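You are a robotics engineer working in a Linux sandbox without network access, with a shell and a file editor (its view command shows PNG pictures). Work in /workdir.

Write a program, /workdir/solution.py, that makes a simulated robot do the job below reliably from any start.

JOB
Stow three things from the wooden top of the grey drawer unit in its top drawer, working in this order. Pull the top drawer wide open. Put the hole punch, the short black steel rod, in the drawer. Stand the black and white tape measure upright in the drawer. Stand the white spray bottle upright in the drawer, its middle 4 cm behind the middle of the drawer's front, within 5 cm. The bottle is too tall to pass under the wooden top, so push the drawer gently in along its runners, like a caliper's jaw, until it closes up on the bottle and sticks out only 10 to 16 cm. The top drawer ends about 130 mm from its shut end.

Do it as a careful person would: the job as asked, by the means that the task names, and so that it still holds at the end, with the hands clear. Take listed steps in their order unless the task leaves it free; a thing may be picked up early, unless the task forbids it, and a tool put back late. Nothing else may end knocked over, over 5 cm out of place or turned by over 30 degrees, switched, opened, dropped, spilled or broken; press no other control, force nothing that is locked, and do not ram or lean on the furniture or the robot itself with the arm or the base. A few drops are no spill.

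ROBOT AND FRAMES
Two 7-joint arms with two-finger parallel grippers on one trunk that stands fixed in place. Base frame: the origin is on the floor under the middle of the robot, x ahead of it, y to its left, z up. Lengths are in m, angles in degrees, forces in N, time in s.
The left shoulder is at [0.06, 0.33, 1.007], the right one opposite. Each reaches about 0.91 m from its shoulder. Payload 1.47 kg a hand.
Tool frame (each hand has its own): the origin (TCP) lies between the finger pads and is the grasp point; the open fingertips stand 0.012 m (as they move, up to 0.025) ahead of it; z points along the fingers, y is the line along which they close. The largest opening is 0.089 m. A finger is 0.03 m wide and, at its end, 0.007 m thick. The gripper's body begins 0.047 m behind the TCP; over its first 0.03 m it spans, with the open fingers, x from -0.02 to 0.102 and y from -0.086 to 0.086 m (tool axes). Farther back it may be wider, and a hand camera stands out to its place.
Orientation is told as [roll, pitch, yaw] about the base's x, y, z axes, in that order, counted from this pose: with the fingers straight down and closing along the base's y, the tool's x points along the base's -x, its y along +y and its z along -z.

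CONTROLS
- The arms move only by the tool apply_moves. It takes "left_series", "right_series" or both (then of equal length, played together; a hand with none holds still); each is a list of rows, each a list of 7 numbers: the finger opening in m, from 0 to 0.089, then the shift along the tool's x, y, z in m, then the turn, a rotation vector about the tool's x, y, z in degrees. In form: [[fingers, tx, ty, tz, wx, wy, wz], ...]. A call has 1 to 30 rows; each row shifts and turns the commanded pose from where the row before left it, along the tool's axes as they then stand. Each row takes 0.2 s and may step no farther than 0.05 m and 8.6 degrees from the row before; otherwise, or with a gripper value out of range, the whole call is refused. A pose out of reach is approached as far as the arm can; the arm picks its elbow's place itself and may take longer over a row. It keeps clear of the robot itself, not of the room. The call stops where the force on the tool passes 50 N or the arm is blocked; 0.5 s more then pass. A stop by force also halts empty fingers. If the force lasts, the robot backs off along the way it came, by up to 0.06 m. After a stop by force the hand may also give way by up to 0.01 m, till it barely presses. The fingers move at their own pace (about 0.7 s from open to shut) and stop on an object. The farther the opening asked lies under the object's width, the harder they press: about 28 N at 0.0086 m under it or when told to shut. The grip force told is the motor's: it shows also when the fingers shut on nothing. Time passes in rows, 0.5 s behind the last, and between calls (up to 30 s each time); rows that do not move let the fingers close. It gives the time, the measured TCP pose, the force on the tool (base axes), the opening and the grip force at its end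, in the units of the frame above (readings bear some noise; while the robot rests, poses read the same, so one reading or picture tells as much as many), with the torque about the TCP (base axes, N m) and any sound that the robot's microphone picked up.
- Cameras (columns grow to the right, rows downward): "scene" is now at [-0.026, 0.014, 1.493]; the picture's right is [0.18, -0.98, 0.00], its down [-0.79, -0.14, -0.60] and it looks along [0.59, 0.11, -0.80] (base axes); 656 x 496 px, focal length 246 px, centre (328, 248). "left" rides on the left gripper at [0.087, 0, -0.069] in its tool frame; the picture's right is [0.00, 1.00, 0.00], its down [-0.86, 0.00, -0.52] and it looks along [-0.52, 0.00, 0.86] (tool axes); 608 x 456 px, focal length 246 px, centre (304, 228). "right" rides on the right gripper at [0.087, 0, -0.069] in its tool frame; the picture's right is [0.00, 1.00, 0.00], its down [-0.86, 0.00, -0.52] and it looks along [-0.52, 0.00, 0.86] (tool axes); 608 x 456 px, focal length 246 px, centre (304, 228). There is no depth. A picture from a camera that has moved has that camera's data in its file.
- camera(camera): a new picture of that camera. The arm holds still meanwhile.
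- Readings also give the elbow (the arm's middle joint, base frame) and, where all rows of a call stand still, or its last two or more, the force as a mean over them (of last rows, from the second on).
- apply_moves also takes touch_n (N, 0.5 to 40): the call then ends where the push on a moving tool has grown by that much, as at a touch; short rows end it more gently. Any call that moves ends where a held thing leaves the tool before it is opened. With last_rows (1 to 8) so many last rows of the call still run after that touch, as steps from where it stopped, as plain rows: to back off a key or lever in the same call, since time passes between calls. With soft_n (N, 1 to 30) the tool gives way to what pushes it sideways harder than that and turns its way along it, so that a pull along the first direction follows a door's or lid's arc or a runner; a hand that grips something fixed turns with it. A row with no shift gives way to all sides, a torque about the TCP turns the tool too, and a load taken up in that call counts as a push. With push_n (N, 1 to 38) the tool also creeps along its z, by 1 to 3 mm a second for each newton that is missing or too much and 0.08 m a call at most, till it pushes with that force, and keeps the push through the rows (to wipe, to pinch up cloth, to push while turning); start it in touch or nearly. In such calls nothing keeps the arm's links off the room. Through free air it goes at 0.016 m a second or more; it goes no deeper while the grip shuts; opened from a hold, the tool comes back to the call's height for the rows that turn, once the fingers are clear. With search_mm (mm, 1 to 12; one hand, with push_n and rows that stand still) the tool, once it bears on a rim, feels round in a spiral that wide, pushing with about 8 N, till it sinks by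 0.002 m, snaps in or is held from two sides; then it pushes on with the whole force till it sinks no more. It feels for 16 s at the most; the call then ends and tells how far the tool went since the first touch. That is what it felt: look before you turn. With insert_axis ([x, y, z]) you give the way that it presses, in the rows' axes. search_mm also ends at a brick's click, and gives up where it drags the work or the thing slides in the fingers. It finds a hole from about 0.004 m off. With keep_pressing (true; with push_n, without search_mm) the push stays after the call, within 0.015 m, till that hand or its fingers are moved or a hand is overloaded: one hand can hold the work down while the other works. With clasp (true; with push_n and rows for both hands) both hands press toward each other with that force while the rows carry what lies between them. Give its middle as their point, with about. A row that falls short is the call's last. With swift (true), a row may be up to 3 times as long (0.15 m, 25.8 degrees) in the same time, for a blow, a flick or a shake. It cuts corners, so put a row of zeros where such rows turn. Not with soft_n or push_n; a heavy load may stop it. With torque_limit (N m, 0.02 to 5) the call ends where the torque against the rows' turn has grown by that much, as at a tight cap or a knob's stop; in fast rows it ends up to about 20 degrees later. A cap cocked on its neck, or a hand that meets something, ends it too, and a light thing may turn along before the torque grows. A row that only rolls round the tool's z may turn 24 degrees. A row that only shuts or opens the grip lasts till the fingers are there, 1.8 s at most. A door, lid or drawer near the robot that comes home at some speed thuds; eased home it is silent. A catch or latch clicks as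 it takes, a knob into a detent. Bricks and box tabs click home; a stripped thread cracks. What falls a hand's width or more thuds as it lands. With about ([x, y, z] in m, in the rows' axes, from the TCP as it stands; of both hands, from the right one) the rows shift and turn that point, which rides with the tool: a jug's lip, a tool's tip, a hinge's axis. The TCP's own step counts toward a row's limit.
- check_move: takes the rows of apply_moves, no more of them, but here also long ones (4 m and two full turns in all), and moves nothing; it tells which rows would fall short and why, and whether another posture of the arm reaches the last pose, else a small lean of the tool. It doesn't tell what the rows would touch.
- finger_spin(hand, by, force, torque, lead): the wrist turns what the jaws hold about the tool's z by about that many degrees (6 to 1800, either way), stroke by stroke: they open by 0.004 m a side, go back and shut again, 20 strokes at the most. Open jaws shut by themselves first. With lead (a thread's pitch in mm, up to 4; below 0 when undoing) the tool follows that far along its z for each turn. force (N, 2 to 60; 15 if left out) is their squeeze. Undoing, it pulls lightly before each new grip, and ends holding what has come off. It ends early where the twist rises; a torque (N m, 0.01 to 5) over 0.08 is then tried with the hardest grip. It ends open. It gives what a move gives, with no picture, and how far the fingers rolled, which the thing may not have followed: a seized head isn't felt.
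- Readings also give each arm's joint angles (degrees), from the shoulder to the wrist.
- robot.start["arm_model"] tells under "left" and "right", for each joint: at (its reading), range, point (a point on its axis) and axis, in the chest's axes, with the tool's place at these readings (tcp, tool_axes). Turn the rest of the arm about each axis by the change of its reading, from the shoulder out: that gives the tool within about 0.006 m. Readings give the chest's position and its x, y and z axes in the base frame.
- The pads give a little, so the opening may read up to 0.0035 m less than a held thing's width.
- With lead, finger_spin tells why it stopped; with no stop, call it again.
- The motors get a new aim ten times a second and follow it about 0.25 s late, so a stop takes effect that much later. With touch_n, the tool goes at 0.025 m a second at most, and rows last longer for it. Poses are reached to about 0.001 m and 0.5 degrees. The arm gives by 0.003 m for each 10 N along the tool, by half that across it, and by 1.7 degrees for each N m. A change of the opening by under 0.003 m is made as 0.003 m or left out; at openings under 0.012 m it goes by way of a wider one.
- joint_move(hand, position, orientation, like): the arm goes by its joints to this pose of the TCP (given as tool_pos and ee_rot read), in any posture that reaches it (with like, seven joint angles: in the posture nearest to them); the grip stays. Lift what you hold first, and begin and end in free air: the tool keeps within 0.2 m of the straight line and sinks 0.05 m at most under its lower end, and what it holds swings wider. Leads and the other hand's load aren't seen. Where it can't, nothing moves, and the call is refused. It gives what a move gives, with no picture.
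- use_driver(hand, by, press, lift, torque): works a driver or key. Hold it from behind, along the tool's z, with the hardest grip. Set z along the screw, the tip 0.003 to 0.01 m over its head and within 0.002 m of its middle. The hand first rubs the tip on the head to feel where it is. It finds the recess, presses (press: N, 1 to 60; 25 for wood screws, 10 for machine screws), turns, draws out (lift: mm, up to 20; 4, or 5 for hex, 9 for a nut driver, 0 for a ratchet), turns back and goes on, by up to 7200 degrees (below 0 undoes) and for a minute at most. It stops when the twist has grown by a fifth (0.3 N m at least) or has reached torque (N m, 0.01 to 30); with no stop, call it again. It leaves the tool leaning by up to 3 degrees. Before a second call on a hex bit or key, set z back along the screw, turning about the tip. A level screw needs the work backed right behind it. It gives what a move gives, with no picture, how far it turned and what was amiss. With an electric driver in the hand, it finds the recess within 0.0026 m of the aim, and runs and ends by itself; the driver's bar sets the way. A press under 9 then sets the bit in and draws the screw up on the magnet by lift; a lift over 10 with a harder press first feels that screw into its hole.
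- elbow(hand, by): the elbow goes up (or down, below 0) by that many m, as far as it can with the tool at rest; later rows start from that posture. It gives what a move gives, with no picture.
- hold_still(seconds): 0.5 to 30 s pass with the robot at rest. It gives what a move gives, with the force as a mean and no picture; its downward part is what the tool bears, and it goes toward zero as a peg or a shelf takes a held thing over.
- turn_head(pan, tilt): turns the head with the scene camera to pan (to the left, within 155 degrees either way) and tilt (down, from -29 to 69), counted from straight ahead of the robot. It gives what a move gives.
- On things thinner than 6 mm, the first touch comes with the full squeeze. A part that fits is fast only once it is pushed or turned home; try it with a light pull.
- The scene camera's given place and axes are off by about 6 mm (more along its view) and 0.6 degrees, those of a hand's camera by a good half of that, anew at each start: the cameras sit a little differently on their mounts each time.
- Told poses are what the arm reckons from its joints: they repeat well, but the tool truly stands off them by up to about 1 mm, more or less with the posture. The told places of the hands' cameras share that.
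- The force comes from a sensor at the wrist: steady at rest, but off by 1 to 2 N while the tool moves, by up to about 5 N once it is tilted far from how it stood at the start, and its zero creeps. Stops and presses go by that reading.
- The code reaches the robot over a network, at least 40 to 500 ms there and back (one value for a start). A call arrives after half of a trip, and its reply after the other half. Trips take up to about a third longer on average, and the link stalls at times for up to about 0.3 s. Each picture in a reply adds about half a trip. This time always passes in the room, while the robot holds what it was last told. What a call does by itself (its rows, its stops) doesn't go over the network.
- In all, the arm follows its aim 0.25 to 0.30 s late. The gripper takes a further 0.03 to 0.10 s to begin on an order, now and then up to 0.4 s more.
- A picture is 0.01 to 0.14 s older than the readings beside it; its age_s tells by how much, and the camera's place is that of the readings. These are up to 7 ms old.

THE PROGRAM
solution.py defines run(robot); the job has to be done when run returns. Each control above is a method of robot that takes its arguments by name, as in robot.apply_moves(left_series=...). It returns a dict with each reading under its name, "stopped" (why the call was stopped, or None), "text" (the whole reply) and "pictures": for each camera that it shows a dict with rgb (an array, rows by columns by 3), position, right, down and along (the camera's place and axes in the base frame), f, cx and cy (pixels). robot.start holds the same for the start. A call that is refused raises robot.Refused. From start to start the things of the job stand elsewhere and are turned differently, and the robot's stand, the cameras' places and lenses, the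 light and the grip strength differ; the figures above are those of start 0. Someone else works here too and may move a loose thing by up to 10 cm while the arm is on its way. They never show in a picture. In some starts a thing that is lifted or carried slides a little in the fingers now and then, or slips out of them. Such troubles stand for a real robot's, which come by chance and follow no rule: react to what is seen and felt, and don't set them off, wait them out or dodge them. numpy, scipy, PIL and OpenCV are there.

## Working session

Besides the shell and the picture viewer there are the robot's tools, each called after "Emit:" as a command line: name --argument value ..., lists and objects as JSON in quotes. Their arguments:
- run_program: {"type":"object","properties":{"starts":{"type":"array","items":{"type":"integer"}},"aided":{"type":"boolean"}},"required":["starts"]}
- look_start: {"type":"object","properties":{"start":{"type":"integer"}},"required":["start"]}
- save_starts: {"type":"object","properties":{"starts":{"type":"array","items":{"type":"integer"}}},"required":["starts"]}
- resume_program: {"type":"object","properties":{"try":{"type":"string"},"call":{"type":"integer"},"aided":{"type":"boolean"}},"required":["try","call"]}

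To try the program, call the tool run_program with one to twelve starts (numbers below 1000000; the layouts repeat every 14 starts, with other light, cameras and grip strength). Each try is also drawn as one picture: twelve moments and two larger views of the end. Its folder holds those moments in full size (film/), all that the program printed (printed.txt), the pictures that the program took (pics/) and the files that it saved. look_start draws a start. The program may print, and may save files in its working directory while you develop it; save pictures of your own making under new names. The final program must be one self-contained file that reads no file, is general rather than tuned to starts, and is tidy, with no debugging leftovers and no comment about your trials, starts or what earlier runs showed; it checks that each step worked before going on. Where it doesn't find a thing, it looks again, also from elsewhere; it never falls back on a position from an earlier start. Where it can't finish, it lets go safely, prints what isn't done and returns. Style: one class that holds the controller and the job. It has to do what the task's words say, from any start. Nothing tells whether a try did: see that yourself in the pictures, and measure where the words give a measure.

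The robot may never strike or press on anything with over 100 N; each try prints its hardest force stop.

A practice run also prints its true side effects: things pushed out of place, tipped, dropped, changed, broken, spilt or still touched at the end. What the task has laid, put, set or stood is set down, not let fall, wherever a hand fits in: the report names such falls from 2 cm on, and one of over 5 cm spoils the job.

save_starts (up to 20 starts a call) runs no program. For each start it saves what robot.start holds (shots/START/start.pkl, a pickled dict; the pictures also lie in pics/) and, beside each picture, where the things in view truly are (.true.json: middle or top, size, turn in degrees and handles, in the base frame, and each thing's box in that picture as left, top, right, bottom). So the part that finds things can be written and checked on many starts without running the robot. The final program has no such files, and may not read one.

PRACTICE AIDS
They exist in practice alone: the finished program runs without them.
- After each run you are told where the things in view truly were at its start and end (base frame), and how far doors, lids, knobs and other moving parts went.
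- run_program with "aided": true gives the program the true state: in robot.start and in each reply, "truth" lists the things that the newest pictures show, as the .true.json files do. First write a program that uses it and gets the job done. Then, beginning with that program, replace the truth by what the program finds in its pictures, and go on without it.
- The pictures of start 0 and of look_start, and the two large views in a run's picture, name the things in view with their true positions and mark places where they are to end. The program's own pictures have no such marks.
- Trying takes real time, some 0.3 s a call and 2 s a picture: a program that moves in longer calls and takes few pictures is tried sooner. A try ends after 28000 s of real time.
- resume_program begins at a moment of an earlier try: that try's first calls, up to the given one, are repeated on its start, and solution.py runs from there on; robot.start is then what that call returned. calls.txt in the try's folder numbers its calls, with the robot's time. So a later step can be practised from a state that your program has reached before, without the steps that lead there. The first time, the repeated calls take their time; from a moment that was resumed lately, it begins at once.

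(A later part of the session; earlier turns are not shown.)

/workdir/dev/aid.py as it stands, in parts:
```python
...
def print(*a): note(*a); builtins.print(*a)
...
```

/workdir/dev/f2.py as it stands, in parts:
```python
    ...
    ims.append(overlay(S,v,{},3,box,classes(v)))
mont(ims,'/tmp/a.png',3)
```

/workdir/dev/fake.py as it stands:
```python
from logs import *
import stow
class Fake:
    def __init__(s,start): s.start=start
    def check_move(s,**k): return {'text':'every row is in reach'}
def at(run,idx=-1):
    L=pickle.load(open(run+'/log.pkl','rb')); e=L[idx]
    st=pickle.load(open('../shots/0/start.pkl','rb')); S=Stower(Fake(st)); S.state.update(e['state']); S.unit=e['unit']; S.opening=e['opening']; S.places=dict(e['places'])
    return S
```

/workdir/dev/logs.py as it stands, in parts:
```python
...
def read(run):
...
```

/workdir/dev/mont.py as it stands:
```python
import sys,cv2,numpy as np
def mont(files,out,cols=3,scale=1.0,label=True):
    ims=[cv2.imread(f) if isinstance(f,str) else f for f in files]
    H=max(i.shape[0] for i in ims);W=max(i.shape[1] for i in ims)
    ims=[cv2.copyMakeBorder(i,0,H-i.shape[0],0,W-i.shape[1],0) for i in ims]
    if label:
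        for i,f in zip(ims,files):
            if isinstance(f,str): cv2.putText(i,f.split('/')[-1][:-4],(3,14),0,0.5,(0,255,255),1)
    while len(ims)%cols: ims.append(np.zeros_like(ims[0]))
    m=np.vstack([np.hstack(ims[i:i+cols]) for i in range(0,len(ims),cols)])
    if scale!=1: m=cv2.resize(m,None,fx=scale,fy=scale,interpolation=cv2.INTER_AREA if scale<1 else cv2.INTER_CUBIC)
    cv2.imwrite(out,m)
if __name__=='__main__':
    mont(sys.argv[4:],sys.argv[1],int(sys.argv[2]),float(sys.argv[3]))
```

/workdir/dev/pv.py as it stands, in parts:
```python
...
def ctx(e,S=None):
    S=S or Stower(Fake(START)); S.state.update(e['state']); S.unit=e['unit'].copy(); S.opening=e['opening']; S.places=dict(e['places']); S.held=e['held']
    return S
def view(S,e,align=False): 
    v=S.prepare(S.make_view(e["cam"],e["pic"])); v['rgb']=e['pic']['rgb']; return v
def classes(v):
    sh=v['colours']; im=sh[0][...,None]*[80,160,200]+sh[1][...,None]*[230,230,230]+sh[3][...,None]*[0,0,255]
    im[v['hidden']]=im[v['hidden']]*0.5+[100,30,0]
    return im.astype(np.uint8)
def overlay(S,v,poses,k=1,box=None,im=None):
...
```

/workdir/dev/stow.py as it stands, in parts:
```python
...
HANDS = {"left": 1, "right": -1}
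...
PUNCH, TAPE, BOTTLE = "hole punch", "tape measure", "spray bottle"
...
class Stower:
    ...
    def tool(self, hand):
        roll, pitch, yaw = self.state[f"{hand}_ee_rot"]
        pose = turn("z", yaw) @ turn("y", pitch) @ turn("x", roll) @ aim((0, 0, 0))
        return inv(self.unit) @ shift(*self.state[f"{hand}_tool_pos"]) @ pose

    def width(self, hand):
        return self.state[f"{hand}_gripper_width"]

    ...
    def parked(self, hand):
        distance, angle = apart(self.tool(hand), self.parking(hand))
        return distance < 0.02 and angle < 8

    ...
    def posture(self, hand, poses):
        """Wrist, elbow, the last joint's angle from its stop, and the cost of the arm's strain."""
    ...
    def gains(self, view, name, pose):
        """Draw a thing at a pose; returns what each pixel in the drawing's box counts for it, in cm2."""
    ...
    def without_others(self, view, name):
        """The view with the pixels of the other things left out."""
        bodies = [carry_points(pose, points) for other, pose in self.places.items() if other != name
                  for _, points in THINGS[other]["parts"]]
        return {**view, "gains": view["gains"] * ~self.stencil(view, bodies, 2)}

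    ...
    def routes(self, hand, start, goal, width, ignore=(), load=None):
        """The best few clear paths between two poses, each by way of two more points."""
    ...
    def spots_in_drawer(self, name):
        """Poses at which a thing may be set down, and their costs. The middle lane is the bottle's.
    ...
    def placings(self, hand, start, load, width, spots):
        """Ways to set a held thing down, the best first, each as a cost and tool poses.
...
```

```bash
cd /workdir/dev; for d in $(ls -d ../runs/01[347]_* | sort -V); do echo "== $d"; awk '/^LOAD/{f=1;n=0} f&&/^  +[0-9]/{n++; if(n<=6) print}  /Trouble/&&f{print} /^SURVEY/{f=0}' $d/log.txt | sed -E "s/ M \[[^]]*\]//; s/ q \[[^]]*\] st [0-9.]+//; s/\{'touch_n': 2.5\}/T/" | cut -c1-130 | head -7; done | head -230
```

```text
== ../runs/013_start0
  142.4 r n18  [-0.0893, -0.1311, 0.0602] F [0.5, -0.8, -2.7] w 0.032 
  144.2 r n6  [-0.0899, -0.1315, -0.0452] F [0.2, -0.8, -2.8] w 0.032 
  147.6 r n14 T [-0.0886, -0.1309, -0.0997] F [0.1, -0.8, -2.5] w 0.032 stopped in row 13 (right hand): TOUCH
  148.8 r n2  [-0.0888, -0.1298, -0.0998] F [0.1, -0.7, 0.0] w 0.0496 
  150.9 r n7  [-0.1164, -0.1029, -0.0135] F [0.4, -0.9, 0.1] w 0.0496 
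  156.7 r n24  [-0.2401, -0.3311, 0.3046] F [0.1, -0.5, -0.3] w 0.0877 
  188.9 l n18  [-0.0708, -0.0032, 0.2766] F [1.5, 0.4, -8.9] w 0.0241 
== ../runs/013_start10
  182.7 r n21  [-0.19, 0.1308, 0.0584] F [0.0, -0.1, -2.6] w 0.032 
  184.6 r n6  [-0.1896, 0.1309, -0.0452] F [0.0, 0.3, -2.5] w 0.032 
  188.0 r n14 T [-0.1897, 0.1307, -0.1004] F [-0.1, -0.3, -1.1] w 0.032 stopped in row 13 (right hand): TOUCH
  189.3 r n2  [-0.1896, 0.1307, -0.1004] F [0.0, 0.0, 0.1] w 0.0496 
  191.7 r n8  [-0.1666, 0.0911, -0.0215] F [0.1, 0.2, 0.0] w 0.0496 
  198.8 r n30  [-0.2194, -0.2611, 0.2655] F [0.1, 0.4, 0.0] w 0.0876 
  243.3 l n18  [-0.1071, -0.0012, 0.2155] F [0.1, 0.4, -8.1] w 0.032 
== ../runs/013_start11
  334.4 r n9  [0.13, -0.073, 0.2761] F [1.0, 0.7, -8.4] w 0.024 
  336.6 r n8 T [0.1299, -0.0739, 0.2526] F [0.8, 0.5, -5.9] w 0.024 stopped in row 7 (right hand): TOUCH
  338.8 r n2  [0.13, -0.0738, 0.2514] F [1.3, 0.0, -0.4] w 0.0416 
  340.9 r n7  [0.1001, -0.0732, 0.3433] F [1.1, 0.3, -0.2] w 0.0416 
  348.2 r n30  [-0.1891, -0.3283, 0.3051] F [0.5, 0.4, -0.3] w 0.088 
Trouble: the tape measure slid in the jaws.
  373.4 l n9 T [0.3145, 0.1824, 0.0304] F [0.4, -0.4, -1.8] w 0.072 stopped in row 8 (left hand): TOUCH
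== ../runs/013_start12
  175.0 r n15  [-0.1397, 0.13, 0.0605] F [0.2, -0.4, -2.8] w 0.0319 
  177.1 r n6  [-0.1396, 0.13, -0.0453] F [-0.2, -0.1, -2.3] w 0.0319 
  180.7 r n14 T [-0.1392, 0.1303, -0.0998] F [-0.7, -0.6, -2.0] w 0.0319 stopped in row 13 (right hand): TOUCH
  182.2 r n2  [-0.1393, 0.13, -0.0999] F [-0.4, -0.3, -0.3] w 0.0496 
  184.7 r n8  [-0.1395, 0.1297, -0.0002] F [-0.3, 0.0, -0.2] w 0.0496 
  189.8 r n18  [-0.1904, -0.3318, 0.3045] F [-0.3, 0.4, -0.2] w 0.0877 
  223.9 l n18  [-0.0699, -0.0036, 0.2767] F [-0.3, 0.7, -6.5] w 0.0239 
== ../runs/014_start0
  189.0 l n18  [-0.0694, -0.0034, 0.2756] F [1.7, 0.9, -9.0] w 0.0241 
  190.9 l n6  [-0.0691, -0.0041, 0.173] F [1.9, 0.2, -8.9] w 0.0241 
  194.0 l n15 T [-0.0698, -0.0032, 0.125] F [1.2, 0.3, -6.9] w 0.0241 stopped in row 12 (left hand): TOUCH
  198.2 l n18  [-0.2952, -0.0041, 0.1455] F [1.3, 0.5, -8.6] w 0.0241 
  200.2 l n8 T [-0.2955, -0.0038, 0.1249] F [1.9, 0.7, -7.2] w 0.0241 stopped in row 7 (left hand): TOUCH
  201.6 l n2  [-0.2949, -0.0045, 0.1256] F [1.4, 0.2, -1.1] w 0.0415 
== ../runs/014_start1
  183.2 l n18  [-0.0695, 0.0095, 0.2763] F [-1.6, -0.9, -8.5] w 0.0241 
  185.1 l n6  [-0.0687, 0.0091, 0.1723] F [-1.5, -0.9, -8.6] w 0.0241 
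  188.3 l n15 T [-0.0693, 0.0098, 0.1197] F [-1.3, -1.1, -6.5] w 0.0241 stopped in row 13 (left hand): TOUCH
  191.7 l n14  [-0.2451, 0.011, 0.1399] F [-1.6, -1.1, -8.8] w 0.0241 
  193.7 l n8 T [-0.245, 0.0112, 0.1194] F [-1.7, -0.8, -6.2] w 0.0241 stopped in row 7 (left hand): TOUCH
  194.9 l n2  [-0.2451, 0.0099, 0.1196] F [-1.6, -1.3, -0.9] w 0.0417 
== ../runs/014_start2
  577.4 l n30  [-0.1741, 0.0768, 0.2157] F [-0.6, -0.3, -7.8] w 0.0323 
  580.6 l n9  [-0.1344, 0.0051, 0.2161] F [-0.2, -0.2, -7.5] w 0.0323 
  582.4 l n6  [-0.1341, 0.0044, 0.1113] F [-0.4, 0.2, -8.3] w 0.0323 
  585.5 l n14 T [-0.1342, 0.0042, 0.0609] F [-0.1, -0.3, -5.3] w 0.0323 stopped in row 12 (left hand): TOUCH
  588.7 l n13  [-0.2901, 0.0044, 0.081] F [-0.7, -0.3, -7.7] w 0.0323 
  590.6 l n8 T [-0.2904, 0.004, 0.0609] F [-0.4, -0.3, -5.5] w 0.0323 stopped in row 7 (left hand): TOUCH
== ../runs/014_start3
  195.7 r n30  [-0.136, -0.065, 0.2757] F [0.3, -0.3, -7.9] w 0.0239 
  197.6 r n6  [-0.0707, -0.0045, 0.276] F [-0.6, -0.9, -7.9] w 0.0239 
  200.3 r n6  [-0.0712, -0.004, 0.1726] F [0.0, -0.3, -8.0] w 0.0239 
  203.4 r n15 T [-0.0707, -0.0037, 0.1253] F [0.1, -0.5, -5.1] w 0.0239 stopped in row 12 (right hand): TOUCH
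  206.9 r n14  [-0.2465, -0.0036, 0.1453] F [0.0, -0.4, -8.0] w 0.0239 
  208.8 r n7 T [-0.2461, -0.004, 0.1255] F [0.0, -0.5, -4.7] w 0.0239 stopped in row 6 (right hand): TOUCH
== ../runs/014_start4
  234.3 l n30  [-0.071, 0.0113, 0.2777] F [0.6, 0.5, -7.6] w 0.0241 
  236.2 l n6  [-0.0694, 0.0106, 0.1717] F [0.3, 0.3, -7.7] w 0.0241 
  239.3 l n14 T [-0.0705, 0.012, 0.1182] F [-0.1, 0.2, -5.5] w 0.0241 stopped in row 13 (left hand): TOUCH
  243.5 l n18  [-0.2968, 0.0112, 0.138] F [0.0, 0.3, -7.7] w 0.0241 
  245.3 l n7 T [-0.2968, 0.0112, 0.1181] F [0.3, 0.5, -5.7] w 0.0241 stopped in row 6 (left hand): TOUCH
  246.5 l n2  [-0.2966, 0.0109, 0.1181] F [0.0, 0.0, -0.1] w 0.0416 
== ../runs/014_start5
  201.5 r n30  [-0.1354, -0.0439, 0.2769] F [0.3, -0.3, -8.7] w 0.0239 
  204.2 r n6  [-0.0707, 0.0148, 0.2755] F [0.8, -0.6, -8.7] w 0.0239 
  207.0 r n6  [-0.0695, 0.0149, 0.1722] F [0.7, -0.5, -8.8] w 0.0239 
  210.5 r n15 T [-0.0711, 0.0154, 0.1181] F [1.0, -0.7, -7.6] w 0.0239 stopped in row 13 (right hand): TOUCH
  214.1 r n14  [-0.2461, 0.0146, 0.1374] F [0.5, -0.6, -8.8] w 0.0239 
  216.1 r n7 T [-0.2458, 0.0146, 0.1178] F [0.8, 0.0, -8.4] w 0.0239 stopped in row 6 (right hand): TOUCH
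== ../runs/014_start6
  198.7 l n18  [-0.071, -0.0011, 0.2768] F [1.1, -0.1, -8.3] w 0.0324 
  200.6 l n6  [-0.0708, -0.0021, 0.1727] F [0.5, -0.3, -7.7] w 0.0324 
  203.4 l n15 T [-0.0706, -0.0013, 0.1301] F [-0.2, -0.3, -0.2] w 0.0332 stopped in row 11 (left hand): TOUCH
  207.5 l n17  [-0.2959, -0.0007, 0.1535] F [1.9, -0.5, 1.6] w 0.0248 
  208.6 l n8 T [-0.2958, 0.0003, 0.1534] F [0.4, 0.1, -2.1] w 0.0248 stopped in row 2 (left hand): TOUCH
  210.9 l n2  [-0.2957, 0.0004, 0.1536] F [0.9, -0.3, 0.0] w 0.0432 
  251.7 l n9  [-0.2945, -0.0002, 0.1419] F [0.5, -0.6, -8.2] w 0.024 
== ../runs/014_start7
  201.9 l n21  [-0.0706, -0.0027, 0.2761] F [-0.8, 0.3, -7.2] w 0.0241 
  203.9 l n6  [-0.0698, -0.0024, 0.1725] F [-0.4, 0.4, -6.5] w 0.0241 
  206.8 l n15 T [-0.0701, -0.0022, 0.1319] F [-0.3, 0.0, -5.0] w 0.0241 stopped in row 11 (left hand): TOUCH
  210.7 l n18  [-0.2769, -0.0037, 0.1516] F [-0.6, 0.2, 1.0] w 0.0 stopped in row 17 (left hand): the held thing left the tool
Trouble: the left hand did not arrive: stopped in row 17 (left hand): the held thing left the tool; the commanded pose is now the 
  212.1 l n2  [-0.2765, -0.0038, 0.1519] F [-0.4, 0.4, 1.1] w 0.0182 
  214.3 l n7  [-0.2771, 0.0359, 0.2376] F [-0.5, 0.4, 1.0] w 0.0182 
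== ../runs/014_start8
  203.4 r n18  [-0.0757, 0.0053, 0.2162] F [0.4, -0.2, -7.2] w 0.032 
  205.3 r n6  [-0.0753, 0.0053, 0.1114] F [0.3, 0.2, -7.1] w 0.032 
  208.5 r n14 T [-0.0752, 0.005, 0.0595] F [0.7, 0.2, -4.0] w 0.032 stopped in row 12 (right hand): TOUCH
  212.6 r n17  [-0.2985, 0.0054, 0.0794] F [0.7, -0.1, -7.5] w 0.032 
  214.4 r n7 T [-0.2984, 0.0059, 0.06] F [0.2, 0.2, -4.6] w 0.032 stopped in row 6 (right hand): TOUCH
  215.7 r n2  [-0.2984, 0.0059, 0.0601] F [0.2, 0.0, 0.4] w 0.0497 
== ../runs/014_start9
  204.0 l n30  [-0.2006, 0.1344, 0.2757] F [0.4, 0.4, -7.9] w 0.024 
  208.9 l n21  [-0.0705, 0.0148, 0.2761] F [0.2, 0.3, -7.4] w 0.024 
  211.5 l n6  [-0.0696, 0.0141, 0.1727] F [-0.3, 0.5, -7.7] w 0.024 
  214.6 l n15 T [-0.0704, 0.0144, 0.1238] F [0.1, 0.6, -6.2] w 0.024 stopped in row 12 (left hand): TOUCH
  218.6 l n17  [-0.296, 0.0132, 0.1447] F [0.1, 0.5, -7.5] w 0.024 
  220.5 l n8 T [-0.2951, 0.0135, 0.1239] F [0.0, 0.6, -6.3] w 0.024 stopped in row 7 (left hand): TOUCH
== ../runs/014_start11
  230.6 r n9  [0.1295, -0.0739, 0.2781] F [0.7, 0.5, -7.8] w 0.024 
  232.9 r n9 T [0.1293, -0.0743, 0.2526] F [1.3, 0.2, -5.6] w 0.024 stopped in row 8 (right hand): TOUCH
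  234.3 r n2  [0.1294, -0.0733, 0.2527] F [1.1, 0.2, -0.5] w 0.0416 
  236.5 r n7  [0.0984, -0.0734, 0.3441] F [0.9, 0.2, -0.2] w 0.0416 
  243.8 r n30  [-0.1891, -0.3268, 0.3056] F [0.8, 0.1, -0.1] w 0.088 
  322.1 r n21  [-0.0707, -0.0069, 0.277] F [0.7, 0.5, -8.4] w 0.024 
  324.3 r n6  [-0.0695, -0.0064, 0.1732] F [0.7, -0.1, -0.3] w 0.0 stopped in row 6 (right hand): the held thing left the tool
== ../runs/014_start13
  199.5 l n30  [-0.1994, 0.1461, 0.2765] F [1.2, -0.5, -9.1] w 0.0315 
  204.3 l n21  [-0.0699, -0.0039, 0.2755] F [-0.6, 1.4, -8.0] w 0.0315 
  206.3 l n6  [-0.0694, -0.0031, 0.1718] F [-0.7, 1.2, -7.8] w 0.0315 
  209.5 l n14 T [-0.0693, -0.0038, 0.1178] F [-0.9, 1.2, -6.4] w 0.0315 stopped in row 13 (left hand): TOUCH
  213.6 l n17  [-0.2952, -0.0045, 0.1382] F [-0.6, 1.3, -7.4] w 0.0315 
  215.6 l n8 T [-0.2949, -0.0043, 0.1181] F [-1.0, 1.2, -5.7] w 0.0315 stopped in row 7 (left hand): TOUCH
== ../runs/017_start14
  206.8 l n18  [-0.0731, 0.0067, 0.2847] F [-0.2, 1.3, -8.1] w 0.024 
  208.7 l n6  [-0.0724, 0.007, 0.18] F [-0.7, 0.2, -6.7] w 0.024 
  212.1 l n15 T [-0.072, 0.0074, 0.1245] F [-0.7, 0.3, -5.5] w 0.024 stopped in row 14 (left hand): TOUCH
  216.2 l n17  [-0.2967, 0.0066, 0.1433] F [-0.2, 0.3, -7.8] w 0.024 
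  218.0 l n7 T [-0.2973, 0.0067, 0.1243] F [-0.8, 0.6, -5.7] w 0.024 stopped in row 6 (left hand): TOUCH
  219.3 l n2  [-0.2972, 0.0056, 0.1246] F [-0.5, 0.6, 0.4] w 0.0415 
  285.1 l n12  [-0.2935, -0.0005, 0.1445] F [0.0, -0.5, -7.6] w 0.024 
== ../runs/017_start15
  277.0 l n18  [-0.0698, 0.0078, 0.2831] F [0.1, 0.0, -8.4] w 0.024 
  278.9 l n6  [-0.0696, 0.0077, 0.179] F [0.0, -0.3, -7.9] w 0.024 
  282.1 l n14 T [-0.0693, 0.0087, 0.1247] F [0.1, -0.4, -5.9] w 0.024 stopped in row 13 (left hand): TOUCH
  285.6 l n14  [-0.2465, 0.0083, 0.143] F [-0.3, 0.0, -8.0] w 0.024 
  287.5 l n7 T [-0.2456, 0.009, 0.1251] F [0.2, 0.1, -6.2] w 0.024 stopped in row 6 (left hand): TOUCH
  289.6 l n2  [-0.2461, 0.0084, 0.1244] F [-0.4, 0.1, -0.3] w 0.0415 
== ../runs/017_start16
  260.8 l n30  [-0.1749, 0.0781, 0.2178] F [1.1, -0.8, -5.4] w 0.0319 
  264.5 l n9  [-0.1351, 0.0035, 0.2181] F [0.4, -2.6, -6.3] w 0.0319 
  266.7 l n6  [-0.1342, 0.0037, 0.1133] F [0.9, -2.2, -6.1] w 0.0319 
  270.1 l n14 T [-0.1363, 0.0025, 0.0612] F [0.4, -2.4, -3.6] w 0.0319 stopped in row 13 (left hand): TOUCH
  273.9 l n13  [-0.2909, 0.0025, 0.0813] F [0.3, -2.7, -6.3] w 0.0319 
  276.2 l n8 T [-0.2903, 0.0031, 0.0612] F [0.5, -2.7, -3.4] w 0.0319 stopped in row 6 (left hand): TOUCH
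== ../runs/017_start17
  266.1 l n18  [-0.0716, 0.0076, 0.2852] F [0.5, 0.7, -7.9] w 0.0239 
  267.9 l n6  [-0.0714, 0.0066, 0.1801] F [0.2, -0.2, -7.1] w 0.0239 
  271.2 l n15 T [-0.0719, 0.0062, 0.1253] F [0.1, 0.5, -5.7] w 0.0239 stopped in row 14 (left hand): TOUCH
  274.6 l n14  [-0.2474, 0.0075, 0.1449] F [0.3, 0.1, -7.8] w 0.0239 
  276.3 l n7 T [-0.247, 0.0073, 0.1251] F [-0.1, 0.2, -5.8] w 0.0239 stopped in row 6 (left hand): TOUCH
  277.5 l n2  [-0.2468, 0.0072, 0.1253] F [0.1, 0.1, 0.2] w 0.0416 
  378.2 r n21  [-0.2436, 0.0002, 0.1466] F [1.4, -0.1, 3.0] w 0.0252 
== ../runs/017_start18
  245.0 l n30  [-0.0691, 0.0079, 0.2839] F [0.4, 0.3, -8.3] w 0.0242 
  247.1 l n6  [-0.0701, 0.0069, 0.1798] F [0.1, -0.1, -7.9] w 0.0242 
  250.6 l n15 T [-0.0675, 0.0087, 0.1303] F [0.2, -0.2, -5.8] w 0.0242 stopped in row 13 (left hand): TOUCH
  255.1 l n18  [-0.2936, 0.0072, 0.1516] F [2.4, 0.3, 2.8] w 0.025 
  256.4 l n8 T [-0.2935, 0.0071, 0.1516] F [1.4, 0.0, 0.5] w 0.025 stopped in row 2 (left hand): TOUCH
  258.4 l n2  [-0.2939, 0.0071, 0.1516] F [0.5, 0.2, -0.4] w 0.0437 
== ../runs/017_start19
  233.3 l n30  [-0.1785, 0.1101, 0.2837] F [-0.9, -0.7, -0.9] w 0.0 stopped in row 30 (left hand): the held thing left the tool he
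Trouble: the left hand did not arrive: stopped in row 30 (left hand): the held thing left the tool; the commanded pose is now the 
  234.8 l n2  [-0.1783, 0.1105, 0.2837] F [-1.0, -0.6, -0.7] w 0.018 
  236.5 l n8  [-0.1503, 0.1023, 0.318] F [-0.9, -0.7, -0.9] w 0.018 q [42, 37, -29, 24, 41, 157, 29] st inf 
  243.9 l n30  [-0.1905, 0.4314, 0.3044] F [-0.7, -0.1, -0.6] w 0.0876 
  279.6 l n15  [-0.2461, 0.0008, 0.1483] F [-0.2, 0.0, -8.2] w 0.024 
  281.3 l n9 T [-0.2464, 0.0004, 0.1376] F [-0.2, -0.3, -6.4] w 0.024 stopped in row 4 (left hand): TOUCH
== ../runs/017_start20
  210.4 l n18  [-0.0698, 0.0064, 0.2849] F [-0.8, 0.5, 1.0] w 0.0256 
  212.0 l n6  [-0.0715, 0.0058, 0.2708] F [0.4, 0.5, -0.8] w 0.0243 stopped in row 5 (left hand): the force on the tool passed its
Trouble: the left hand did not arrive: stopped in row 5 (left hand): the force on the tool passed its limit at 54 N (the readings 
  213.7 l n5  [-0.0728, 0.0042, 0.1809] F [-0.9, -0.4, -0.6] w 0.024 
  216.2 l n15 T [-0.0709, 0.0052, 0.1504] F [-0.5, 0.0, 1.1] w 0.024 stopped in row 10 (left hand): TOUCH
  217.5 l n2  [-0.0717, 0.0057, 0.1505] F [-0.3, -0.6, 1.2] w 0.0419 
  220.0 l n8  [-0.0742, 0.0375, 0.242] F [-0.6, -0.2, 0.8] w 0.0416 
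== ../runs/017_start21
  186.7 l n21  [-0.0697, 0.0093, 0.2847] F [0.0, 0.0, -7.7] w 0.0239 
  188.5 l n6  [-0.069, 0.0094, 0.1795] F [-0.3, 0.2, -7.3] w 0.0239 
  191.8 l n15 T [-0.0707, 0.01, 0.1241] F [0.0, 0.6, -5.0] w 0.0239 stopped in row 14 (left hand): TOUCH
  196.0 l n18  [-0.2958, 0.0092, 0.1447] F [0.0, 0.0, -7.5] w 0.0239 
  197.9 l n8 T [-0.296, 0.01, 0.1242] F [-0.5, 0.0, -5.2] w 0.0239 stopped in row 7 (left hand): TOUCH
  199.1 l n2  [-0.2959, 0.009, 0.1241] F [-0.1, 0.1, 0.3] w 0.0416 
== ../runs/017_start22
  246.2 r n18  [-0.0752, 0.0039, 0.219] F [0.4, 0.2, -7.0] w 0.0325 
  248.4 r n6  [-0.0746, 0.004, 0.1136] F [0.3, 0.3, -7.3] w 0.0325 
  252.1 r n15 T [-0.0753, 0.0038, 0.0608] F [0.4, 0.3, -6.9] w 0.0325 stopped in row 13 (right hand): TOUCH
  256.8 r n18  [-0.3, 0.0047, 0.081] F [0.4, 0.3, -7.5] w 0.0325 
  259.0 r n8 T [-0.2993, 0.0043, 0.061] F [0.6, 0.3, -4.7] w 0.0325 stopped in row 6 (right hand): TOUCH
  260.7 r n2  [-0.2993, 0.0043, 0.061] F [0.4, 0.0, 0.6] w 0.0499 
== ../runs/017_start23
  226.4 l n27  [-0.0659, 0.0096, 0.2834] F [0.6, 1.9, -6.8] w 0.0241 
  228.3 l n6  [-0.0666, 0.0087, 0.1796] F [0.2, 1.3, -6.9] w 0.0241 
  231.8 l n15 T [-0.0658, 0.0094, 0.1241] F [0.6, 1.3, -4.9] w 0.0241 stopped in row 14 (left hand): TOUCH
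  236.0 l n17  [-0.292, 0.0097, 0.1434] F [0.3, 1.4, -7.0] w 0.0241 
  238.0 l n7 T [-0.2909, 0.0099, 0.1238] F [0.2, 1.2, -5.2] w 0.0241 stopped in row 6 (left hand): TOUCH
  239.6 l n2  [-0.2911, 0.0097, 0.1238] F [0.3, 1.3, 1.1] w 0.0415 
== ../runs/017_start24
  277.3 l n18  [-0.1072, -0.0013, 0.218] F [-0.2, -0.5, -7.7] w 0.0319 
  279.1 l n6  [-0.1067, -0.0016, 0.1131] F [-0.5, -0.2, -7.4] w 0.0319 
  282.3 l n14 T [-0.1069, -0.0016, 0.0595] F [0.0, -0.6, -6.2] w 0.0319 stopped in row 13 (left hand): TOUCH
  284.3 l n2  [-0.107, -0.0018, 0.0586] F [-0.1, -0.4, 0.3] w 0.0495 
  286.6 l n8  [-0.1605, -0.0108, 0.1239] F [-0.2, -0.5, 0.2] w 0.0495 
  293.5 l n30  [-0.223, 0.2408, 0.2699] F [-0.6, 0.1, -0.6] w 0.0876 
  326.5 r n15  [-0.2946, -0.001, 0.1444] F [0.4, -0.1, -7.9] w 0.024 
== ../runs/017_start25
  168.1 r n9  [0.1332, -0.0737, 0.2855] F [0.0, 0.1, -7.8] w 0.024 
  170.3 r n9 T [0.1326, -0.0738, 0.2591] F [0.6, -0.2, -5.2] w 0.024 stopped in row 8 (right hand): TOUCH
  171.6 r n2  [0.1333, -0.0736, 0.2596] F [0.0, -0.3, 0.2] w 0.0416 
  173.9 r n8  [0.103, -0.073, 0.3511] F [-0.1, -0.3, 0.2] w 0.0416 
  180.3 r n27  [-0.1893, -0.3306, 0.3056] F [-0.3, -0.2, -0.1] w 0.0877 
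  256.1 r n21  [-0.0695, -0.0045, 0.2837] F [-0.6, -0.4, -8.0] w 0.024 
  257.9 r n6  [-0.0699, -0.0036, 0.1787] F [-0.2, -0.6, -7.8] w 0.024 
```

```bash
cd /workdir/dev; cat > p2.py <<'E'
from pv import *
L=read('../runs/'+sys.argv[1]); ks=list(map(int,sys.argv[2:])); ims=[]; cl=[]; S=None
k0=max(k for k in range(ks[0]) if L[k]['tag']=='SURVEY')
for e in L[k0-2:k0+1]: S=ctx(e,S); view(S,e)
for k in ks:
    e=L[k]; S=ctx(e,S); v=view(S,e); P=dict(S.places)
    if S.held: P[S.held[0]]=S.tool([h for h in HANDS if not S.parked(h)][0])@S.held[1]
    im=overlay(S,v,P); im[v['hidden']]=im[v['hidden']]*0.75+[50,0,0]; cv2.putText(im,str(k),(3,14),0,0.5,(0,255,255),1); ims.append(im)
    cl.append(overlay(S,v,P,im=classes(v)))
    for n in P: g=S.gains(S.without_others(v,n),n,P[n]); print(k,e['cam'],n,'+%.1f -%.1f'%(g[g>0].sum(),-g[g<0].sum()))
mont(ims+cl,'/tmp/a.png',len(ims))
E
python3 p2.py 017_start18 39 40 41 | grep spray
```

```text
39 left spray bottle +8.1 -5.9
40 right spray bottle +19.5 -12.5
41 scene spray bottle +14.3 -6.0
```

View /tmp/a.png

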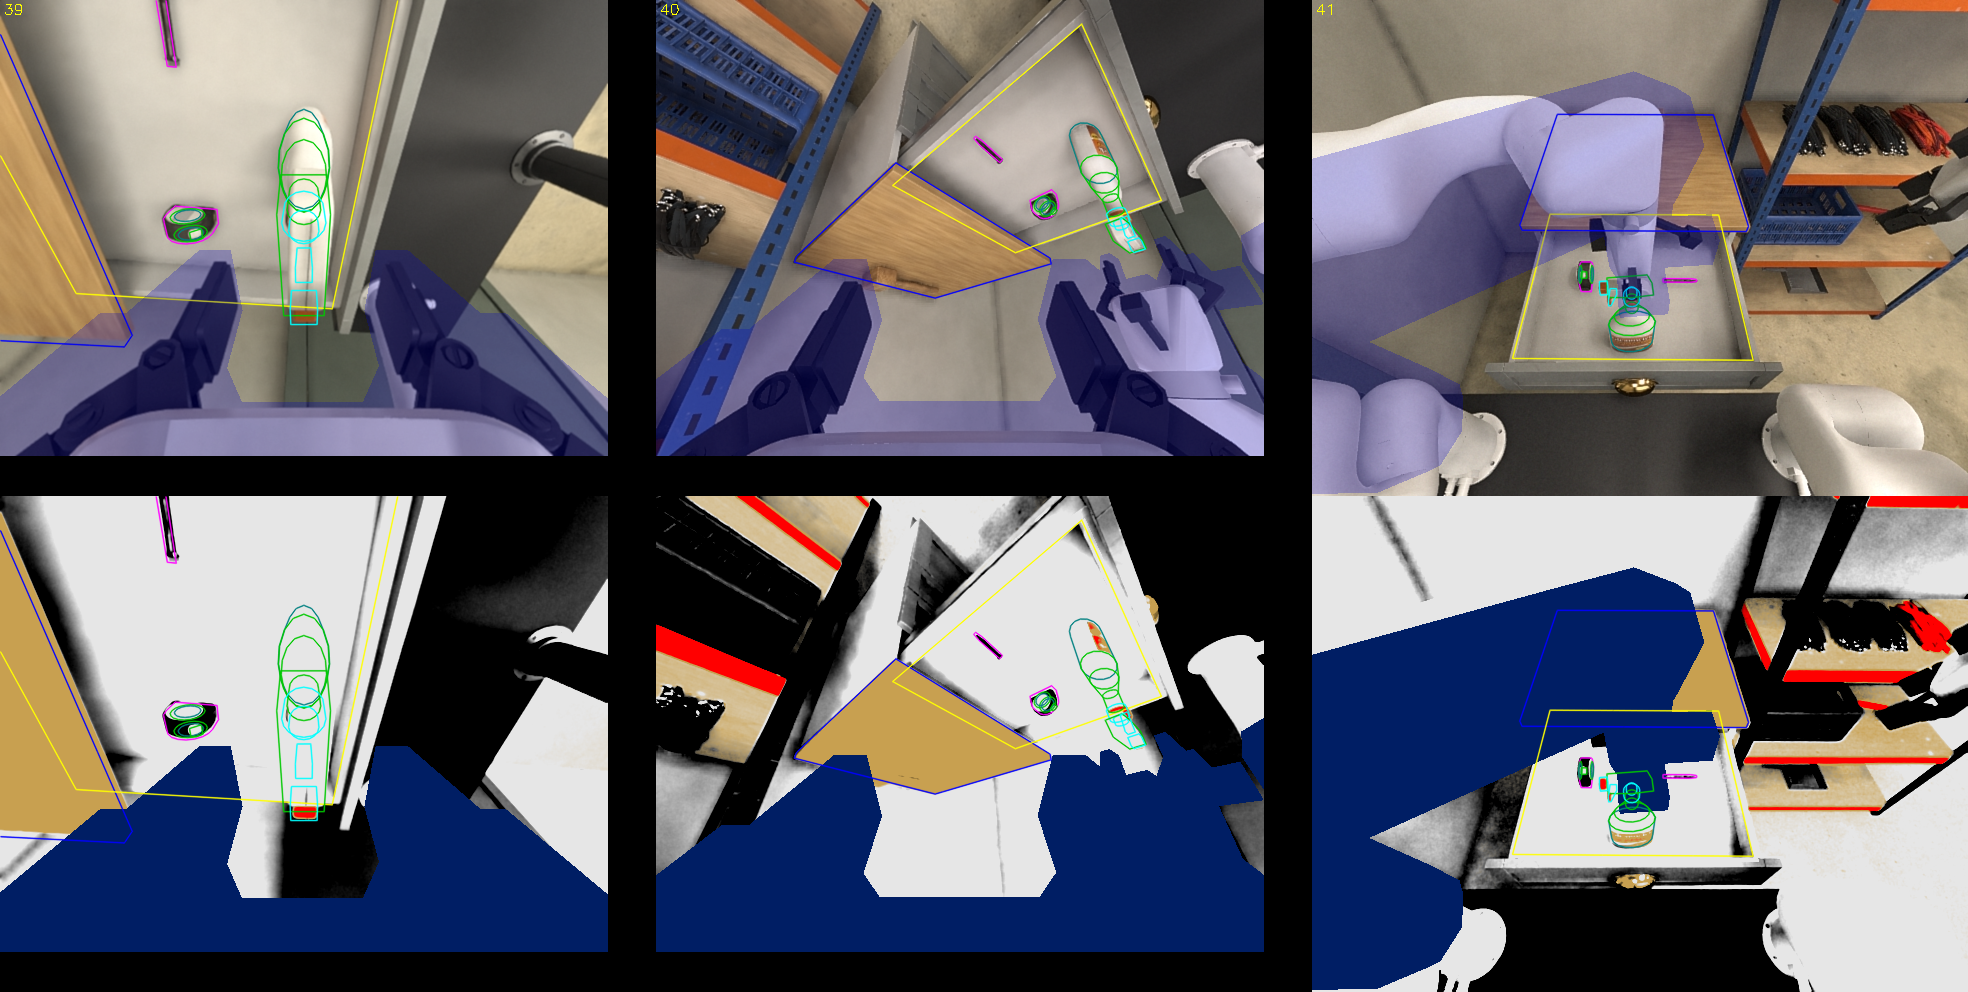

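```bash
cd /workdir/dev; export OMP_NUM_THREADS=1; grep -E "^PLAN spray|CHECK|^LOAD" ../runs/017_start19/log.txt | tail -8| cut -c1-220; sed -n '/^LOAD/,+6p' ../runs/017_start19/log.txt | head -8 | cut -c1-200; cat > r1.py <<'E'
from pv import *
for run in sorted(glob.glob('../runs/017_*')):
    L=read(run); ks=[k for k,e in enumerate(L) if e['tag']=='LOAD'][:1]
    for k in ks:
        e=L[k]; S=ctx(e); hand=e['cam']; start=S.tool(hand)
        pl=S.placings(hand,start,S.held,S.width(hand),S.spots_in_drawer(BOTTLE))
        for c,st in pl[:2]:
            R=S.routes(hand,start,st[0],S.width(hand),(BOTTLE,'back'),S.held)
            print(run[8:],hand,'cost %.1f'%c,np.round((st[0]@S.held[1])[:2,3],2),len(R))
            for p in R[:1]:
                B=np.array([start]+p)@S.held[1]; print('    ',' '.join('%.2f,%.2f,%.2f/%d'%(*b[:3,3],np.degrees(np.arctan2(b[1,0],b[0,0]))) for b in B[[0,3,6,9]]),'| tw',np.round(S.posture(hand,np.array([start]+p))[2]).astype(int).tolist(),np.round(S.posture(hand,np.array([start]+p))[3],1).max())
E
python3 r1.py
```

```text
PLAN spray bottle left z [0.45, 0.45, -0.77] x [-0.54, -0.54, -0.64] [-0.009, 0.003, 0.259] 0.027 cpu 1.5
LOAD 32 spray@[0.148, 0.234, 0.017] e[2, 2, -5] 20° tilt0 up1.0 BAD seen tilt 2.1 sc 297.2 ag 0.66 mv 8 nominal [-2, -1, 1] 20° tilt0 up1.0 BAD
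PLAN spray bottle left z [0.0, 0.0, -1.0] x [0.91, -0.42, 0.0] [0.0, 0.0, 0.255] 0.027 cpu 2.3
LOAD 47 spray@[-0.2, 0.122, -0.126] e[1, -2, 4] -0° tilt1 up1.0 seen tilt 0.7 sc 176.5 ag 0.74 mv 14 nominal [4, -3, 17] -0° tilt1 up1.0 BAD
LOAD 32 spray@[0.148, 0.234, 0.017] e[2, 2, -5] 20° tilt0 up1.0 BAD seen tilt 2.1 sc 297.2 ag 0.66 mv 8 nominal [-2, -1, 1] 20° tilt0 up1.0 BAD
  233.3 l n30  [-0.1785, 0.1101, 0.2837] F [-0.9, -0.7, -0.9] M [0.1, -0.03, -0.08] w 0.0 q [62, 17, -35, 64, 24, 139, 21] st 0.8 stopped in row 30 (left hand): the held thing left the tool heard: thu
Trouble: the left hand did not arrive: stopped in row 30 (left hand): the held thing left the tool; the commanded pose is now the measured one.
  234.8 l n2  [-0.1783, 0.1105, 0.2837] F [-1.0, -0.6, -0.7] M [0.08, -0.04, -0.08] w 0.018 q [62, 17, -35, 64, 24, 139, 21] st 0.8 
MOVED 234.8 spray bottle (0.298, 0.081, 0.896, 158.0, 4) -> (0.295, 0.07, 0.895, 157.0, 0)
  236.5 l n8  [-0.1503, 0.1023, 0.318] F [-0.9, -0.7, -0.9] M [0.09, -0.02, -0.08] w 0.018 q [42, 37, -29, 24, 41, 157, 29] st inf 
  243.9 l n30  [-0.1905, 0.4314, 0.3044] F [-0.7, -0.1, -0.6] M [-0.03, -0.14, 0.03] w 0.0876 q [15, -57, -22, 123, 0, 91, 134] st 0.0 
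LOAD 47 spray@[-0.2, 0.122, -0.126] e[1, -2, 4] -0° tilt1 up1.0 seen tilt 0.7 sc 176.5 ag 0.74 mv 14 nominal [4, -3, 17] -0° tilt1 up1.0 BAD
017_start14 left cost 4.3 [-0.07 -0.  ] 6
     0.14,0.23,0.02/98 0.07,0.15,0.02/94 0.00,0.08,0.02/90 -0.07,-0.00,0.03/90 | tw [126, 126, 127, 128, 130, 131, 133, 137, 141, 145] 0.3
017_start14 left cost 6.3 [-0.14 -0.  ] 6
     0.14,0.23,0.02/98 0.05,0.15,0.02/98 -0.05,0.08,0.02/94 -0.14,-0.00,0.03/90 | tw [126, 127, 130, 132, 134, 137, 140, 143, 147, 151] 0.3
017_start15 left cost 4.2 [-0.07 -0.  ] 6
     0.16,0.17,0.03/-47 0.09,0.11,0.03/-68 0.01,0.06,0.03/-90 -0.07,-0.00,0.02/-90 | tw [146, 141, 135, 130, 126, 121, 117, 120, 123, 126] 0.0
017_start15 left cost 6.2 [-0.14 -0.  ] 6
     0.16,0.17,0.03/-47 0.06,0.11,0.03/-47 -0.04,0.06,0.03/-68 -0.14,-0.00,0.02/-90 | tw [146, 149, 152, 155, 150, 146, 142, 138, 135, 132] 0.0
017_start16 left cost 4.2 [-0.07 -0.  ] 6
     0.18,0.13,0.02/-87 0.10,0.09,0.02/-88 0.01,0.04,0.02/-90 -0.07,0.00,0.02/-90 | tw [88, 91, 93, 95, 96, 98, 100, 101, 103, 104] 0.0
017_start16 left cost 5.3 [-0.07  0.  ] 6
     0.18,0.13,0.02/-87 0.10,0.15,0.02/-87 0.02,0.10,0.02/-178 -0.07,0.00,0.02/90 | tw [88, 91, 93, 95, 84, 28, 282, 266, 257, 254] 1.7
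017_start17 left cost 4.0 [-0.07 -0.  ] 6
     0.15,0.20,0.02/-86 0.08,0.13,0.02/-88 0.00,0.07,0.02/-90 -0.07,-0.00,0.02/-90 | tw [124, 125, 127, 129, 131, 134, 137, 141, 145, 149] 0.0
017_start17 left cost 6.0 [-0.14 -0.  ] 6
     0.15,0.20,0.02/-86 0.05,0.13,0.02/-86 -0.04,0.07,0.02/-88 -0.14,-0.00,0.02/-90 | tw [124, 126, 128, 131, 134, 138, 142, 147, 151, 157] 0.0
017_start18 left cost 5.3 [-0.07  0.  ] 6
     0.12,0.21,0.02/42 0.06,0.14,0.02/-23 -0.01,0.07,0.02/-90 -0.07,0.00,0.03/-90 | tw [239, 221, 199, 174, 149, 128, 109, 112, 115, 118] 0.0
017_start18 left cost 7.3 [-0.14  0.  ] 6
     0.12,0.21,0.02/42 0.04,0.15,0.02/42 -0.05,0.07,0.02/-23 -0.14,0.00,0.03/-90 | tw [239, 243, 246, 250, 233, 212, 189, 164, 142, 122] 0.0
017_start19 left cost 4.9 [-0.07  0.  ] 6
     0.14,0.23,0.02/65 -0.02,0.18,0.02/65 -0.21,0.13,0.02/167 -0.07,-0.00,0.02/-90 | tw [72, 77, 82, 87, 115, 149, 197, 232, 257, 282] 1.1
017_start19 left cost 6.9 [-0.14  0.  ] 6
     0.14,0.23,0.02/65 -0.02,0.18,0.02/65 -0.21,0.13,0.02/167 -0.14,-0.00,0.02/-90 | tw [72, 77, 82, 87, 115, 149, 197, 232, 258, 285] 1.1
017_start20 left cost 4.6 [-0.07 -0.  ] 6
     0.14,0.23,0.02/158 0.07,0.15,0.02/124 -0.00,0.08,0.02/90 -0.07,-0.00,0.02/90 | tw [169, 159, 148, 139, 130, 122, 114, 117, 120, 123] 0.0
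017_start20 left cost 6.6 [-0.14 -0.  ] 6
     0.14,0.23,0.02/158 0.05,0.16,0.02/158 -0.05,0.08,0.02/124 -0.14,-0.00,0.02/90 | tw [169, 173, 177, 181, 171, 161, 152, 143, 135, 127] 0.0
017_start21 left cost 5.3 [-0.07  0.  ] 6
     0.16,0.26,0.02/126 0.08,0.11,0.02/108 0.00,0.03,0.02/90 -0.07,0.00,0.02/90 | tw [125, 123, 122, 121, 118, 115, 113, 114, 115, 117] 0.0
017_start21 left cost 7.3 [-0.14  0.  ] 6
     0.16,0.26,0.02/126 0.06,0.17,0.02/126 -0.04,0.09,0.02/108 -0.14,0.00,0.02/90 | tw [125, 127, 130, 133, 130, 128, 126, 124, 122, 121] 0.0
017_start22 right cost 4.2 [-0.07  0.  ] 6
     0.20,0.07,0.02/95 0.11,0.04,0.02/92 0.02,0.02,0.02/90 -0.07,-0.00,0.02/90 | tw [277, 273, 270, 267, 265, 263, 261, 259, 257, 256] 0.2
017_start22 right cost 5.3 [-0.07 -0.  ] 6
     0.20,0.07,0.02/95 0.00,-0.03,0.02/95 -0.20,-0.13,0.03/2 -0.07,-0.00,0.02/-89 | tw [277, 269, 264, 262, 249, 234, 211, 176, 128, 113] 1.9
017_start23 left cost 5.5 [-0.07 -0.  ] 6
     0.20,0.25,0.02/43 0.12,0.16,0.02/-1 0.02,0.08,0.02/-45 -0.07,0.00,0.03/-90 | tw [221, 207, 190, 172, 154, 139, 125, 114, 105, 97] 0.0
017_start23 left cost 7.3 [-0.14  0.  ] 6
     0.20,0.25,0.02/43 0.09,0.16,0.02/43 -0.02,0.08,0.02/66 -0.14,-0.00,0.03/90 | tw [221, 225, 230, 235, 247, 257, 267, 275, 283, 289] 1.0
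017_start24 left cost 4.2 [-0.07  0.  ] 4
     0.17,0.12,0.03/-104 0.09,0.14,0.03/-104 0.01,0.10,0.03/-97 -0.07,0.00,0.02/-90 | tw [85, 87, 89, 91, 94, 96, 98, 100, 101, 102] 0.0
017_start24 left cost 5.2 [-0.07 -0.  ] 6
     0.17,0.12,0.03/-104 0.10,0.08,0.03/-159 0.01,0.03,0.03/145 -0.07,-0.00,0.03/90 | tw [85, 79, 64, 346, 289, 275, 268, 263, 259, 258] 2.4
017_start25 right cost 5.0 [-0.07  0.  ] 6
     0.11,0.11,0.02/11 0.05,0.08,0.02/50 -0.01,0.04,0.02/90 -0.07,-0.00,0.02/90 | tw [150, 165, 181, 198, 214, 229, 243, 244, 244, 245] 0.0
017_start25 right cost 5.5 [-0.07 -0.  ] 6
     0.11,0.11,0.02/11 0.05,0.08,0.02/11 -0.01,0.04,0.02/-39 -0.07,0.00,0.02/-90 | tw [150, 150, 149, 148, 129, 112, 97, 83, 70, 56] 1.1
```

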